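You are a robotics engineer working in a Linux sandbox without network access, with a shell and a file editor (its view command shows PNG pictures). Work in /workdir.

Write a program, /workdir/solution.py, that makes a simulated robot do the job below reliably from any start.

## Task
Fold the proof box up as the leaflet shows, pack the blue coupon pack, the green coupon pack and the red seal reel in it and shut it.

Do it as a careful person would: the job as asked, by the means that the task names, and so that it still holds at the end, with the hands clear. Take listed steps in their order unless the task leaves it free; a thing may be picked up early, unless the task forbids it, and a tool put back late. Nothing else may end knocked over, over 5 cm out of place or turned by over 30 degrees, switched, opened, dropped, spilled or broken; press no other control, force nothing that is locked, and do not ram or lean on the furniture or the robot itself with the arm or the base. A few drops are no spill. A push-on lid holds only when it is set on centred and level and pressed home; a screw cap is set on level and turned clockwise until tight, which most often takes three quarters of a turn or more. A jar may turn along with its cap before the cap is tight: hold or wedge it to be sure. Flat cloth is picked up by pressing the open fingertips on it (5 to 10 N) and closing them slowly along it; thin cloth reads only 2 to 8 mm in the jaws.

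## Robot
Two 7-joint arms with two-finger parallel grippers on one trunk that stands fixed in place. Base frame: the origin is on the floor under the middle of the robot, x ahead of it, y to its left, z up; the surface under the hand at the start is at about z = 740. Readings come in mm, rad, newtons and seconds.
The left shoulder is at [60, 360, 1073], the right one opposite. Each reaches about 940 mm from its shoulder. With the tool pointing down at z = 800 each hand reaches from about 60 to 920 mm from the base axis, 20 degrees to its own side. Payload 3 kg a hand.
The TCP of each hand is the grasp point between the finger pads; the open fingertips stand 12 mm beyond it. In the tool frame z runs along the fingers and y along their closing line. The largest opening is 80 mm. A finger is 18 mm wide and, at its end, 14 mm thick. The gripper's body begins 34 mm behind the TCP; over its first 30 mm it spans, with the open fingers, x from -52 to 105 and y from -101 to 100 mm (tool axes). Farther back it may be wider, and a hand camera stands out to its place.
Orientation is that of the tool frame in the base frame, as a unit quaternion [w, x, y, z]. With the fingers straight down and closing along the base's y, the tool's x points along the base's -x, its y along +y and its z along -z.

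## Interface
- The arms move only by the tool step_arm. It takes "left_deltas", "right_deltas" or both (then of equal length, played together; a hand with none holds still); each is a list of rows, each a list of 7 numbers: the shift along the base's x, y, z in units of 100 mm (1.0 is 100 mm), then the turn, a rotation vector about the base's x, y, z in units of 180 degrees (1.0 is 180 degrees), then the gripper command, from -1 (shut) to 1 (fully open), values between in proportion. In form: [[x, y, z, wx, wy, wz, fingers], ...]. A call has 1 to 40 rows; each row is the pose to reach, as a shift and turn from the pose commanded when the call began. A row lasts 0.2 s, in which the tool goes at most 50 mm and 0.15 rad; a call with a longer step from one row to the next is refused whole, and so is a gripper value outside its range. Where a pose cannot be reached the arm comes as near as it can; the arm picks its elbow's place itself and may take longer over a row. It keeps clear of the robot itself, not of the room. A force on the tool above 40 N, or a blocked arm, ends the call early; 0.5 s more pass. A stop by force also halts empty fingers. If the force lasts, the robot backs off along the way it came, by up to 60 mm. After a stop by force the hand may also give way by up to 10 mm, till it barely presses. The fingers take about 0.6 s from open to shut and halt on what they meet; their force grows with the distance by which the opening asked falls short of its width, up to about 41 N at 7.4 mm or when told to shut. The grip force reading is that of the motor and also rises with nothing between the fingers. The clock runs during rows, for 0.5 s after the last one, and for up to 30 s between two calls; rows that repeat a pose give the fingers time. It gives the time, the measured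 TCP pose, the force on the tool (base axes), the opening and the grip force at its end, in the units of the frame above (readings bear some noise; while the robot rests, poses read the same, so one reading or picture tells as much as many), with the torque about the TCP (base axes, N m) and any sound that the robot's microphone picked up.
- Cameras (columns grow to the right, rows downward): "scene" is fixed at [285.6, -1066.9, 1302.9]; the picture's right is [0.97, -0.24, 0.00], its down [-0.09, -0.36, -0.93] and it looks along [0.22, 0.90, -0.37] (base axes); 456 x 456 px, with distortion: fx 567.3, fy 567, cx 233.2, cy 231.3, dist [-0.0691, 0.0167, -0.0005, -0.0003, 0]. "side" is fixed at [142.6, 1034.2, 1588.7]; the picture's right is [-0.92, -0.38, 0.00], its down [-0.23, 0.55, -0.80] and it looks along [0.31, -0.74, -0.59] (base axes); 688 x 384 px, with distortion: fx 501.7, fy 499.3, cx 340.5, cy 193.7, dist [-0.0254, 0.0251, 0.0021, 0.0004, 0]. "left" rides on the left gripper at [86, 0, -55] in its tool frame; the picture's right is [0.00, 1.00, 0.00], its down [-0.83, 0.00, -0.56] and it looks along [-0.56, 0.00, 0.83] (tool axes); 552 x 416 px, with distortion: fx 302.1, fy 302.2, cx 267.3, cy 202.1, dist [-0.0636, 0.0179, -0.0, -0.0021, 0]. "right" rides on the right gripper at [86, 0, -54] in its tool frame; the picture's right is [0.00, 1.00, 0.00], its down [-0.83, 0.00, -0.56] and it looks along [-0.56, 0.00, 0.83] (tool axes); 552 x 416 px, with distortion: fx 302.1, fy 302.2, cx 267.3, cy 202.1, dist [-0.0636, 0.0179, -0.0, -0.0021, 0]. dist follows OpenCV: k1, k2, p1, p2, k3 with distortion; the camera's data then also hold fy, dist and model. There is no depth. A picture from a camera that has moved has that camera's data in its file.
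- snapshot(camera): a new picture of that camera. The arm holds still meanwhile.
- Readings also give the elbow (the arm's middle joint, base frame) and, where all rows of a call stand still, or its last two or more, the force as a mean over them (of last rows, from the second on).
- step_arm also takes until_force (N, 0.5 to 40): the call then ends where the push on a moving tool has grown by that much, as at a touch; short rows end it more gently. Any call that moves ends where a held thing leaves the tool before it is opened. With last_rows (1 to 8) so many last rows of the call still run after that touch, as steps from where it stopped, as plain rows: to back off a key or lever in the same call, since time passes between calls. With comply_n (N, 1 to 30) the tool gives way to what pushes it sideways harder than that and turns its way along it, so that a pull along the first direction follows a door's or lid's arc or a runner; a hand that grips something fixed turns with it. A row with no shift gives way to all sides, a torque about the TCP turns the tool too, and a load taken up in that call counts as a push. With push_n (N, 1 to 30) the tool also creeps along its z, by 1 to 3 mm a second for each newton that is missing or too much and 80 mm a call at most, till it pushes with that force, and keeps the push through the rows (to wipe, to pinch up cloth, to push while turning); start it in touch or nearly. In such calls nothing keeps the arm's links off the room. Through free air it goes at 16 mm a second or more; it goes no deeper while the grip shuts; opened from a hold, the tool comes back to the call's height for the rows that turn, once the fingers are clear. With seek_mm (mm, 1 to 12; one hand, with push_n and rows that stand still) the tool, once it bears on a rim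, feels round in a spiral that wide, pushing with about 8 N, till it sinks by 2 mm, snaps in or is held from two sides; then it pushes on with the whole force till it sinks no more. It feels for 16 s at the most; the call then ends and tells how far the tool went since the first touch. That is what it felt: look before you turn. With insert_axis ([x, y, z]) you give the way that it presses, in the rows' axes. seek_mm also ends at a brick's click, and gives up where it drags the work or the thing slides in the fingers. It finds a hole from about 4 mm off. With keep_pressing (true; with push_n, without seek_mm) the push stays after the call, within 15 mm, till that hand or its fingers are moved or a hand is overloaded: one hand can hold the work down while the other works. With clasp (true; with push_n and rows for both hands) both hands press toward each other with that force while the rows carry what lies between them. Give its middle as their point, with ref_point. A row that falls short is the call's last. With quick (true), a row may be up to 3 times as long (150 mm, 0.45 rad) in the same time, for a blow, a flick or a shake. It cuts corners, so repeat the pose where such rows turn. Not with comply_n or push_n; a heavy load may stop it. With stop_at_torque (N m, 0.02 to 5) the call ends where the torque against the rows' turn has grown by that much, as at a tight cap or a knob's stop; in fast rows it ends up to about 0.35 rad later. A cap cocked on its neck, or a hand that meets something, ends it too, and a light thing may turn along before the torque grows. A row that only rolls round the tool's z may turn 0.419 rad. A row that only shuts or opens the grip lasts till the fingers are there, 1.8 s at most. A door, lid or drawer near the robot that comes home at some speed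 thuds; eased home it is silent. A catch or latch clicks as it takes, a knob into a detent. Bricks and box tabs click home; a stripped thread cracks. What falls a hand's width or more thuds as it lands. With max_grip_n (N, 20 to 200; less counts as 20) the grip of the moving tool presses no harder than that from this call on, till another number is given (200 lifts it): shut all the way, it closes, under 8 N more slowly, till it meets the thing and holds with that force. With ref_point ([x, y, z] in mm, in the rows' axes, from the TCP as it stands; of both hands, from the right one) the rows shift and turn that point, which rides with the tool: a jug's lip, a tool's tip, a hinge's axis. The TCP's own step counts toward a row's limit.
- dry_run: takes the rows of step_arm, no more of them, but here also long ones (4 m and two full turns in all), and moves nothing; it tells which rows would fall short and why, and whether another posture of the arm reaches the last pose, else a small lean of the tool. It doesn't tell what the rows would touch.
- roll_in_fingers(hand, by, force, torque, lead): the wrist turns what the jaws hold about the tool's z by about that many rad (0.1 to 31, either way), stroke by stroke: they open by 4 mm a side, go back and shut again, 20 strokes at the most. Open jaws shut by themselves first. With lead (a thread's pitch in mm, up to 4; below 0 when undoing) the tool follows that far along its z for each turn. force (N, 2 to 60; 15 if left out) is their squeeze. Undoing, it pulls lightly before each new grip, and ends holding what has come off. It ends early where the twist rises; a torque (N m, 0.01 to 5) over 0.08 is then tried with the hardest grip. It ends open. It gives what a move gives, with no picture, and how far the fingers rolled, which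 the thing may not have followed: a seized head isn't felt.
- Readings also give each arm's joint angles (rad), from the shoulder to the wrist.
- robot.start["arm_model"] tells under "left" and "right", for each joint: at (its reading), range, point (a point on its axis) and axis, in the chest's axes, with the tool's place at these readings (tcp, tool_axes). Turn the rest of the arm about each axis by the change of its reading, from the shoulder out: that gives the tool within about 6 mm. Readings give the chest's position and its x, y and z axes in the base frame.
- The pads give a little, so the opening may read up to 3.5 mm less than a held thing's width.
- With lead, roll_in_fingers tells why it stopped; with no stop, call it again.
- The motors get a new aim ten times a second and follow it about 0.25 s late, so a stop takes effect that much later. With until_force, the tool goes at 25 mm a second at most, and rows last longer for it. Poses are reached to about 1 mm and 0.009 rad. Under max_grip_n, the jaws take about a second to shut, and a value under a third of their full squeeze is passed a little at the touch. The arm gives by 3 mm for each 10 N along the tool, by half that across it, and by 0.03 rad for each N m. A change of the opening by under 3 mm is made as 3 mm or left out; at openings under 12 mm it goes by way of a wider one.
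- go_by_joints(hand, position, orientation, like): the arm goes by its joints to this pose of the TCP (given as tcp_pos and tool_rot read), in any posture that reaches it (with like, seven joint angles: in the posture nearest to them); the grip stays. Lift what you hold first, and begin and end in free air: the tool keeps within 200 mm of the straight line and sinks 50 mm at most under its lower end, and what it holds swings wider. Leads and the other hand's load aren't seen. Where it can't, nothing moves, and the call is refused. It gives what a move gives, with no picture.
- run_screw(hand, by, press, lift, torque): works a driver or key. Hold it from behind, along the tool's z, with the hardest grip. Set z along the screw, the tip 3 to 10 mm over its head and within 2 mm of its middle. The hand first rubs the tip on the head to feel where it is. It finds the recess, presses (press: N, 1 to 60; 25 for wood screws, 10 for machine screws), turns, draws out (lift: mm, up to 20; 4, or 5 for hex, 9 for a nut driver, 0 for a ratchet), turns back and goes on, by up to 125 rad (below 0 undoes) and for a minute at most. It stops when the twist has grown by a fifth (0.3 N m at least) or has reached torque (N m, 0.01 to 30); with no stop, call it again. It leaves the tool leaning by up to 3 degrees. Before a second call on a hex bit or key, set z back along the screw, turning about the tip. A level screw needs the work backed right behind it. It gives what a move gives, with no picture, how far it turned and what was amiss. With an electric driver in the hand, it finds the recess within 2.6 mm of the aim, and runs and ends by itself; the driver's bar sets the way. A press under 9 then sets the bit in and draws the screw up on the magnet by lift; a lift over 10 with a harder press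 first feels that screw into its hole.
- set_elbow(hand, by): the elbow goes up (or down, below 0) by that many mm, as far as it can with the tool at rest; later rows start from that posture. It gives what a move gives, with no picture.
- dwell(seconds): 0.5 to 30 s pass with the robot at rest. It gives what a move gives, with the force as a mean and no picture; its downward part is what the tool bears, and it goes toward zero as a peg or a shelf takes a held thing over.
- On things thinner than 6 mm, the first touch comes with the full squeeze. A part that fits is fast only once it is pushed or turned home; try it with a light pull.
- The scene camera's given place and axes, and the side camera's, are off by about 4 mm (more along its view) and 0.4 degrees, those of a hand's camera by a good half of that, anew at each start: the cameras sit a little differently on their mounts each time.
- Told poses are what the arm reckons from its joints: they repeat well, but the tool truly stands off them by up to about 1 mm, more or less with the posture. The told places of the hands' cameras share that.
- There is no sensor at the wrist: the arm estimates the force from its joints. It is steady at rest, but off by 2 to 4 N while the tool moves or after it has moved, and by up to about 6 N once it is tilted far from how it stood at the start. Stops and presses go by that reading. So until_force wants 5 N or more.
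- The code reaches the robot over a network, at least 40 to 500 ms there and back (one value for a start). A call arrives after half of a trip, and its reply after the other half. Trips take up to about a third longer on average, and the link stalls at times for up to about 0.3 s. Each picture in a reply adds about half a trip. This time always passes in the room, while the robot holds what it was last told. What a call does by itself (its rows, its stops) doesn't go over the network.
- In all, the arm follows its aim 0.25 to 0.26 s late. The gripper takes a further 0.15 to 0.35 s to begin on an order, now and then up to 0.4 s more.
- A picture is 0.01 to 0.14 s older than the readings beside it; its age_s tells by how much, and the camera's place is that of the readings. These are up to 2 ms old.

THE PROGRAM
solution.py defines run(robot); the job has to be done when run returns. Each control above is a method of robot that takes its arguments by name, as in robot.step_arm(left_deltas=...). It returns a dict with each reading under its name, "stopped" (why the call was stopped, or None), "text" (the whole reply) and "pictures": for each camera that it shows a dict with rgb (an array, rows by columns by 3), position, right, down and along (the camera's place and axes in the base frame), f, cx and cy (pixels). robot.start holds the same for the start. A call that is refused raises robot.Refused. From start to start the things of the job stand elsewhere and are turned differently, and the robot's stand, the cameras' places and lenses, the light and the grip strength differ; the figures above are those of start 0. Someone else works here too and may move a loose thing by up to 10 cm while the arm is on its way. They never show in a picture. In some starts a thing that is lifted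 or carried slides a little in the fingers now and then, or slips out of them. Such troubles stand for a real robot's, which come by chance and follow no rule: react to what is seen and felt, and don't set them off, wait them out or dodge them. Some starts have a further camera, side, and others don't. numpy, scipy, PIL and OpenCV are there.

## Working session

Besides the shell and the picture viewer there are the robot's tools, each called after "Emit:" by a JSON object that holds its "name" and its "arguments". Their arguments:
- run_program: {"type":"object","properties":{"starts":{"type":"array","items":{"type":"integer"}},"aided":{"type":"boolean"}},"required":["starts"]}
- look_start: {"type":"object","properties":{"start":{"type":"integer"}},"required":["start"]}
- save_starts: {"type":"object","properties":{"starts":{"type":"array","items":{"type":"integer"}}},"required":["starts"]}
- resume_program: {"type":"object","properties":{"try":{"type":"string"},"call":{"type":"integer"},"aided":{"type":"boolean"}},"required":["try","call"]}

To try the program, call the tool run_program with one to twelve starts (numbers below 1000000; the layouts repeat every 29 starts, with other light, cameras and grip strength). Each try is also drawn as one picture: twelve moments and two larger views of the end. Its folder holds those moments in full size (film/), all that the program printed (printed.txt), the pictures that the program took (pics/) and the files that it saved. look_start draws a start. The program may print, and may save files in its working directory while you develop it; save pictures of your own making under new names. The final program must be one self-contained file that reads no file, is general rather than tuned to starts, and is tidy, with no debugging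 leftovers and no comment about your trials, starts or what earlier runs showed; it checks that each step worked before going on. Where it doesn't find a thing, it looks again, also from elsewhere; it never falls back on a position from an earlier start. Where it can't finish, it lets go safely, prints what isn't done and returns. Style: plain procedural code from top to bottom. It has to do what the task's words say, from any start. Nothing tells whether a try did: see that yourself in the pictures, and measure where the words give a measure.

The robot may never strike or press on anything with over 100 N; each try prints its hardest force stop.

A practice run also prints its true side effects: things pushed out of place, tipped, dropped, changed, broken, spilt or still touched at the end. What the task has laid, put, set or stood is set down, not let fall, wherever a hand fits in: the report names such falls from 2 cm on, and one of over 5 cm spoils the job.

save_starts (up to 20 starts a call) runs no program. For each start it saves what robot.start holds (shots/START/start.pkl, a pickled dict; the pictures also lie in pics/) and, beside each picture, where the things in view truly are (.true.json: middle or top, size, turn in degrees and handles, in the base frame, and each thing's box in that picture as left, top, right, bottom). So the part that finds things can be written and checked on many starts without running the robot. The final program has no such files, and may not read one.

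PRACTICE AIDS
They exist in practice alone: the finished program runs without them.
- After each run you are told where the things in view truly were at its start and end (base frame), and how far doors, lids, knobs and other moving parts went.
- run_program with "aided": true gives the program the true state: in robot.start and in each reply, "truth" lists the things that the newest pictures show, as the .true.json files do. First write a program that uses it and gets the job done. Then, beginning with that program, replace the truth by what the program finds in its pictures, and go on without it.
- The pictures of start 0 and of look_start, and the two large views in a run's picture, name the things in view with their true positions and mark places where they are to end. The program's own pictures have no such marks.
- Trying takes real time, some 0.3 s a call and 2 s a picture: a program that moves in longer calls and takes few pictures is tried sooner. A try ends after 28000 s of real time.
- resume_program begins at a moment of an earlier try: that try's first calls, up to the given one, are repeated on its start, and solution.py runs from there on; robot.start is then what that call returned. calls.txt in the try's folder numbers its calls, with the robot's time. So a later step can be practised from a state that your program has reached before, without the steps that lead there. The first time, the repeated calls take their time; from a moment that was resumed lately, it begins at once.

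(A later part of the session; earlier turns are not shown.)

```bash
cd /workdir; sed -n 50,92p src/p3_steps.py; sed -n 356,478p src/p3_steps.py; python3 dev/m.py 4 0.8 142_235:c358,c359,c395,c396,c430,c431,c477,c478,c512,c513,c557,c558,c593,c594,c623,c624
```

```text
def overlook(shift=(0, 0), lean=15):
    lift_hands()
    x, y = np.clip(from_box((-55, 85, 0))[:2], (340, -180), (530, 180)) + shift
    return look_with_both(viewpoint((x, y + 130, 310), 180, lean), viewpoint((x, y - 130, 310), 180, lean))


def may_change(*names, angles=range(0, 106, 7)):
    """Notes the creases that the next look at the box has to measure afresh."""
    S.unsure = [[{name: angle} for angle in angles] for name in names]


def match_box(views, changed):
    """Fits the box's pose to the views, then its creases too. Tells whether it matches them."""
    before = S.angles
    for loose in ([], [name for name in PANELS if (before[name] or name in changed) and name not in S.fixed]):
        S.angles = dict(before)
        for choices in S.unsure:
            S.angles.update(likeliest(views, choices))
        S.box, S.angles, share = fit_box(views, S.box, S.angles, loose)
    return share > 0.7


def locate():
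    """Looks at the box and updates its pose and its creases."""
    last_seen = S.box, dict(S.angles)
    changed = {name for choices in S.unsure for name in choices[0]}
    for again in (False, True):
        if again:
            find_box_anew()
        views = overlook()
        matches = match_box(views, changed)
        if matches and any(8 < S.angles[name] < 70 for name in changed & {*SIDES, *WINGS, "flap"}):
            views += overlook((-90, 85), 5)  # from one place, a short panel looks the same flat and half raised
            matches = match_box(views, changed)
        if matches:
            S.angles.update({name: ear_seen(views, name) for name in changed & EARS.keys()})
            S.unsure = []
            return
        S.box, S.angles = last_seen[0], dict(last_seen[1])
    raise Trouble("the box does not look as it should")


def hold(hand, x, y, heading, lean_to, lean, width=80, top=CARD):
    """Pins the box to the table with the fingertips."""
    axes = tool(heading, lean_to, lean)
    at = (9 * np.round(toward(heading) @ toward(lean_to)), 0, 12)
    go(hand, on_box((x, y, top + 77), axes, width, at), on_box((x, y, top + 11), axes, width, at))
    go(hand, on_box((x, y, top + 4), axes, width, at), step=4)
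    if not touch(hand, on_box((x, y, top - 6), axes, width, at)):
        raise Trouble("the box was not felt")
    press(hand)


def pry(hand, holder, hinge, out, length, heading, raised=0, push=10, width=46, gap=7):
    """Gets a finger under the edge of a panel that lies flat on the table.

    One finger pushes against the edge and lifts it by friction; the hand then rolls and turns so
    that the other finger takes over lower down. Gives a function for that finger's poses:
    out from the hinge, up, how far the hand has come square again (0 to 1), and its lean.
    """
    normal, along = toward(out), toward(out + 90)
    upright = tool(heading, out, 0.5)
    half, lift, spring = width / 2 + 14, 7.5, push / 1.8
    first = (-9 * np.sign(toward(heading) @ normal), half * np.sign(upright[:, 1] @ along), 12)
    second = (first[0], -first[1], 12)
    skew, drop = np.degrees(2.5 / half), lift - 1.2

    def pose(finger, radius, height, yaw, roll, lean=0):
        axes = turn(along, lean) @ turn(normal, np.degrees(roll / (2 * half))) @ turn(UP, yaw) @ upright
        point = (*hinge, 0) + normal * radius + UP * height + along * (half if finger is first else -half)
        return on_box(point, axes, width, finger)

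    def lifting(radius, height, roll=-1):
        return pose(first, radius, height, skew, roll)

    def under(outward, height, square, lean):
        rest = 1 - square
        return pose(second, outward + (slack - spring) * rest, floor + height, -skew * rest, drop * rest, lean)

    go(hand, lifting(length + gap, 45), lifting(length + gap, 12))
    go(hand, lifting(length + gap, 4), step=4)
    on_the_table = touch(hand, lifting(length + gap, -5))
    floor = tip(hand, first)[2] + 0.4
    if not on_the_table and raised < 12:
        go(hand, lifting(length + gap, 14), lifting(length - 18, 14), lifting(length - 18, 7), step=8)
        touch(hand, lifting(length - 18, -1))
        floor = tip(hand, first)[2] + 0.4 - CARD
        go(hand, lifting(length - 18, 12), lifting(length + gap, 12), lifting(length + gap, 4), step=8)
    go(hand, lifting(length + gap - 1, floor))
    idle = force(hand)
    press(holder)
    if raised >= 12:
        floor, slack = max(floor, 0), spring - 4
        return under
    radius = length - 3
    for tries_left in (3, 2, 1, 0):
        go(hand, lifting(radius, floor), step=2)
        missing = push - (force(hand) - idle) @ turn(UP, S.box[2]) @ normal
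        if missing < 1.5 or not tries_left:
            break
        radius -= min(3.5, missing / 1.8)
    if missing > push - 2:
        raise Trouble("the panel's edge was not felt")
    slack = radius + spring - length
    for height in (2, 4.5, lift):
        radius = slack + np.sqrt((length - spring) ** 2 - (0.85 * height) ** 2)
        go(hand, lifting(radius, floor + height, height - 1.2), step=2)
    go(hand, pose(first, radius, floor + lift, skew / 2, drop), pose(first, radius, floor + lift, 0, drop))
    go(hand, pose(second, radius, floor + 1.2, -skew / 2, drop), pose(second, radius, floor + 1.2, -skew, drop))
    return under


def raising(under, length, angle, lean=0):
    """The pose of a finger that bears a pried panel at this angle."""
    cos, sin = cos_sin(angle)
    square = np.clip((angle - 25) / 45, 0, 1)
    overlap = 5.3 + 4.2 * square
    back_cos, back_sin = cos_sin(max(angle, 90 - lean))
    return under(length * cos + 1.5 * sin - overlap * back_cos,
                 length * sin - overlap * back_sin + 1.5 * max(0, -cos), square, lean)


def fold(name, hand, holder, hinge, length, heading, most, lean=28, seconds=6):
    """Folds a panel up and on to the angle `most`, from which it springs back to stand."""
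    may_change(name)
    raised = S.angles[name]
    under = pry(hand, holder, hinge, PANELS[name][2], length, heading, raised)
    for angle in np.degrees(6.5 / length) + np.array([4, 9, 15, 22]):
        if angle > raised - 10:
            go(hand, raising(under, length, angle), step=3)
    angles = [40, 48, 56, 64, 72, 81, 90, *np.linspace(100, most, 9)]
    way = [raising(under, length, angle, np.interp(angle, [32, 64, 90, 130], [0, 0.65, 0.85, 1]) * lean) for angle in angles]
    go(hand, *[pose for angle, pose in zip(angles, way) if angle > raised - 10], step=8)
    wait(seconds)
    go(hand, *way[-2:5:-1], under(length * 0.6, length * 0.8, 1, 20), under(length * 0.6 + 15, 80, 1, 20), step=12)
    let_up(holder)


def fold_lengthwise(name, x, y, length, most, seconds):
    """Folds a side or a wing; the hands stand one behind the other and lean apart."""
    sign = 1 if name.startswith("far") else -1
    far = LEFT if from_box((0, y, 0))[1] > 0 else RIGHT
    hand, holder = (far, other(far)) if sign > 0 else (other(far), far)
    out = 90 - 90 * sign
    aside = {LEFT: 130, RIGHT: -130}
    ready = {hand: (sign * (x + length + 5), 60, tool(180, out, 12)), holder: (-sign * 50, 80, tool(180, out + 180, 20))}
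    move({h: [on_box((at, y + aside[h] * share, height), axes, 60) for share, height in ((1, 130), (0.5, 80), (0, z))]
          for h, (at, z, axes) in ready.items()})
    hold(holder, -sign * 40, y, 180, out + 180, 20)
    fold(name, hand, holder, (sign * x, y), length, 180, most, seconds=seconds)
    move({h: [shifted(h, UP * (85 - tip(h)[2])), shifted(h, (0, aside[h], 130 - tip(h)[2]))] for h in aside})
    locate()


SIDES = ("near side", "far side")
WINGS = ("near wing", "far wing")


def fold_side(name):
    fold_lengthwise(name, 91.5, 0, 48, 154, 10)


def fold_wing(name):
    fold_lengthwise(name, 87, 228, 40, 158, 6)

(1332, 1768, 3) 16
```

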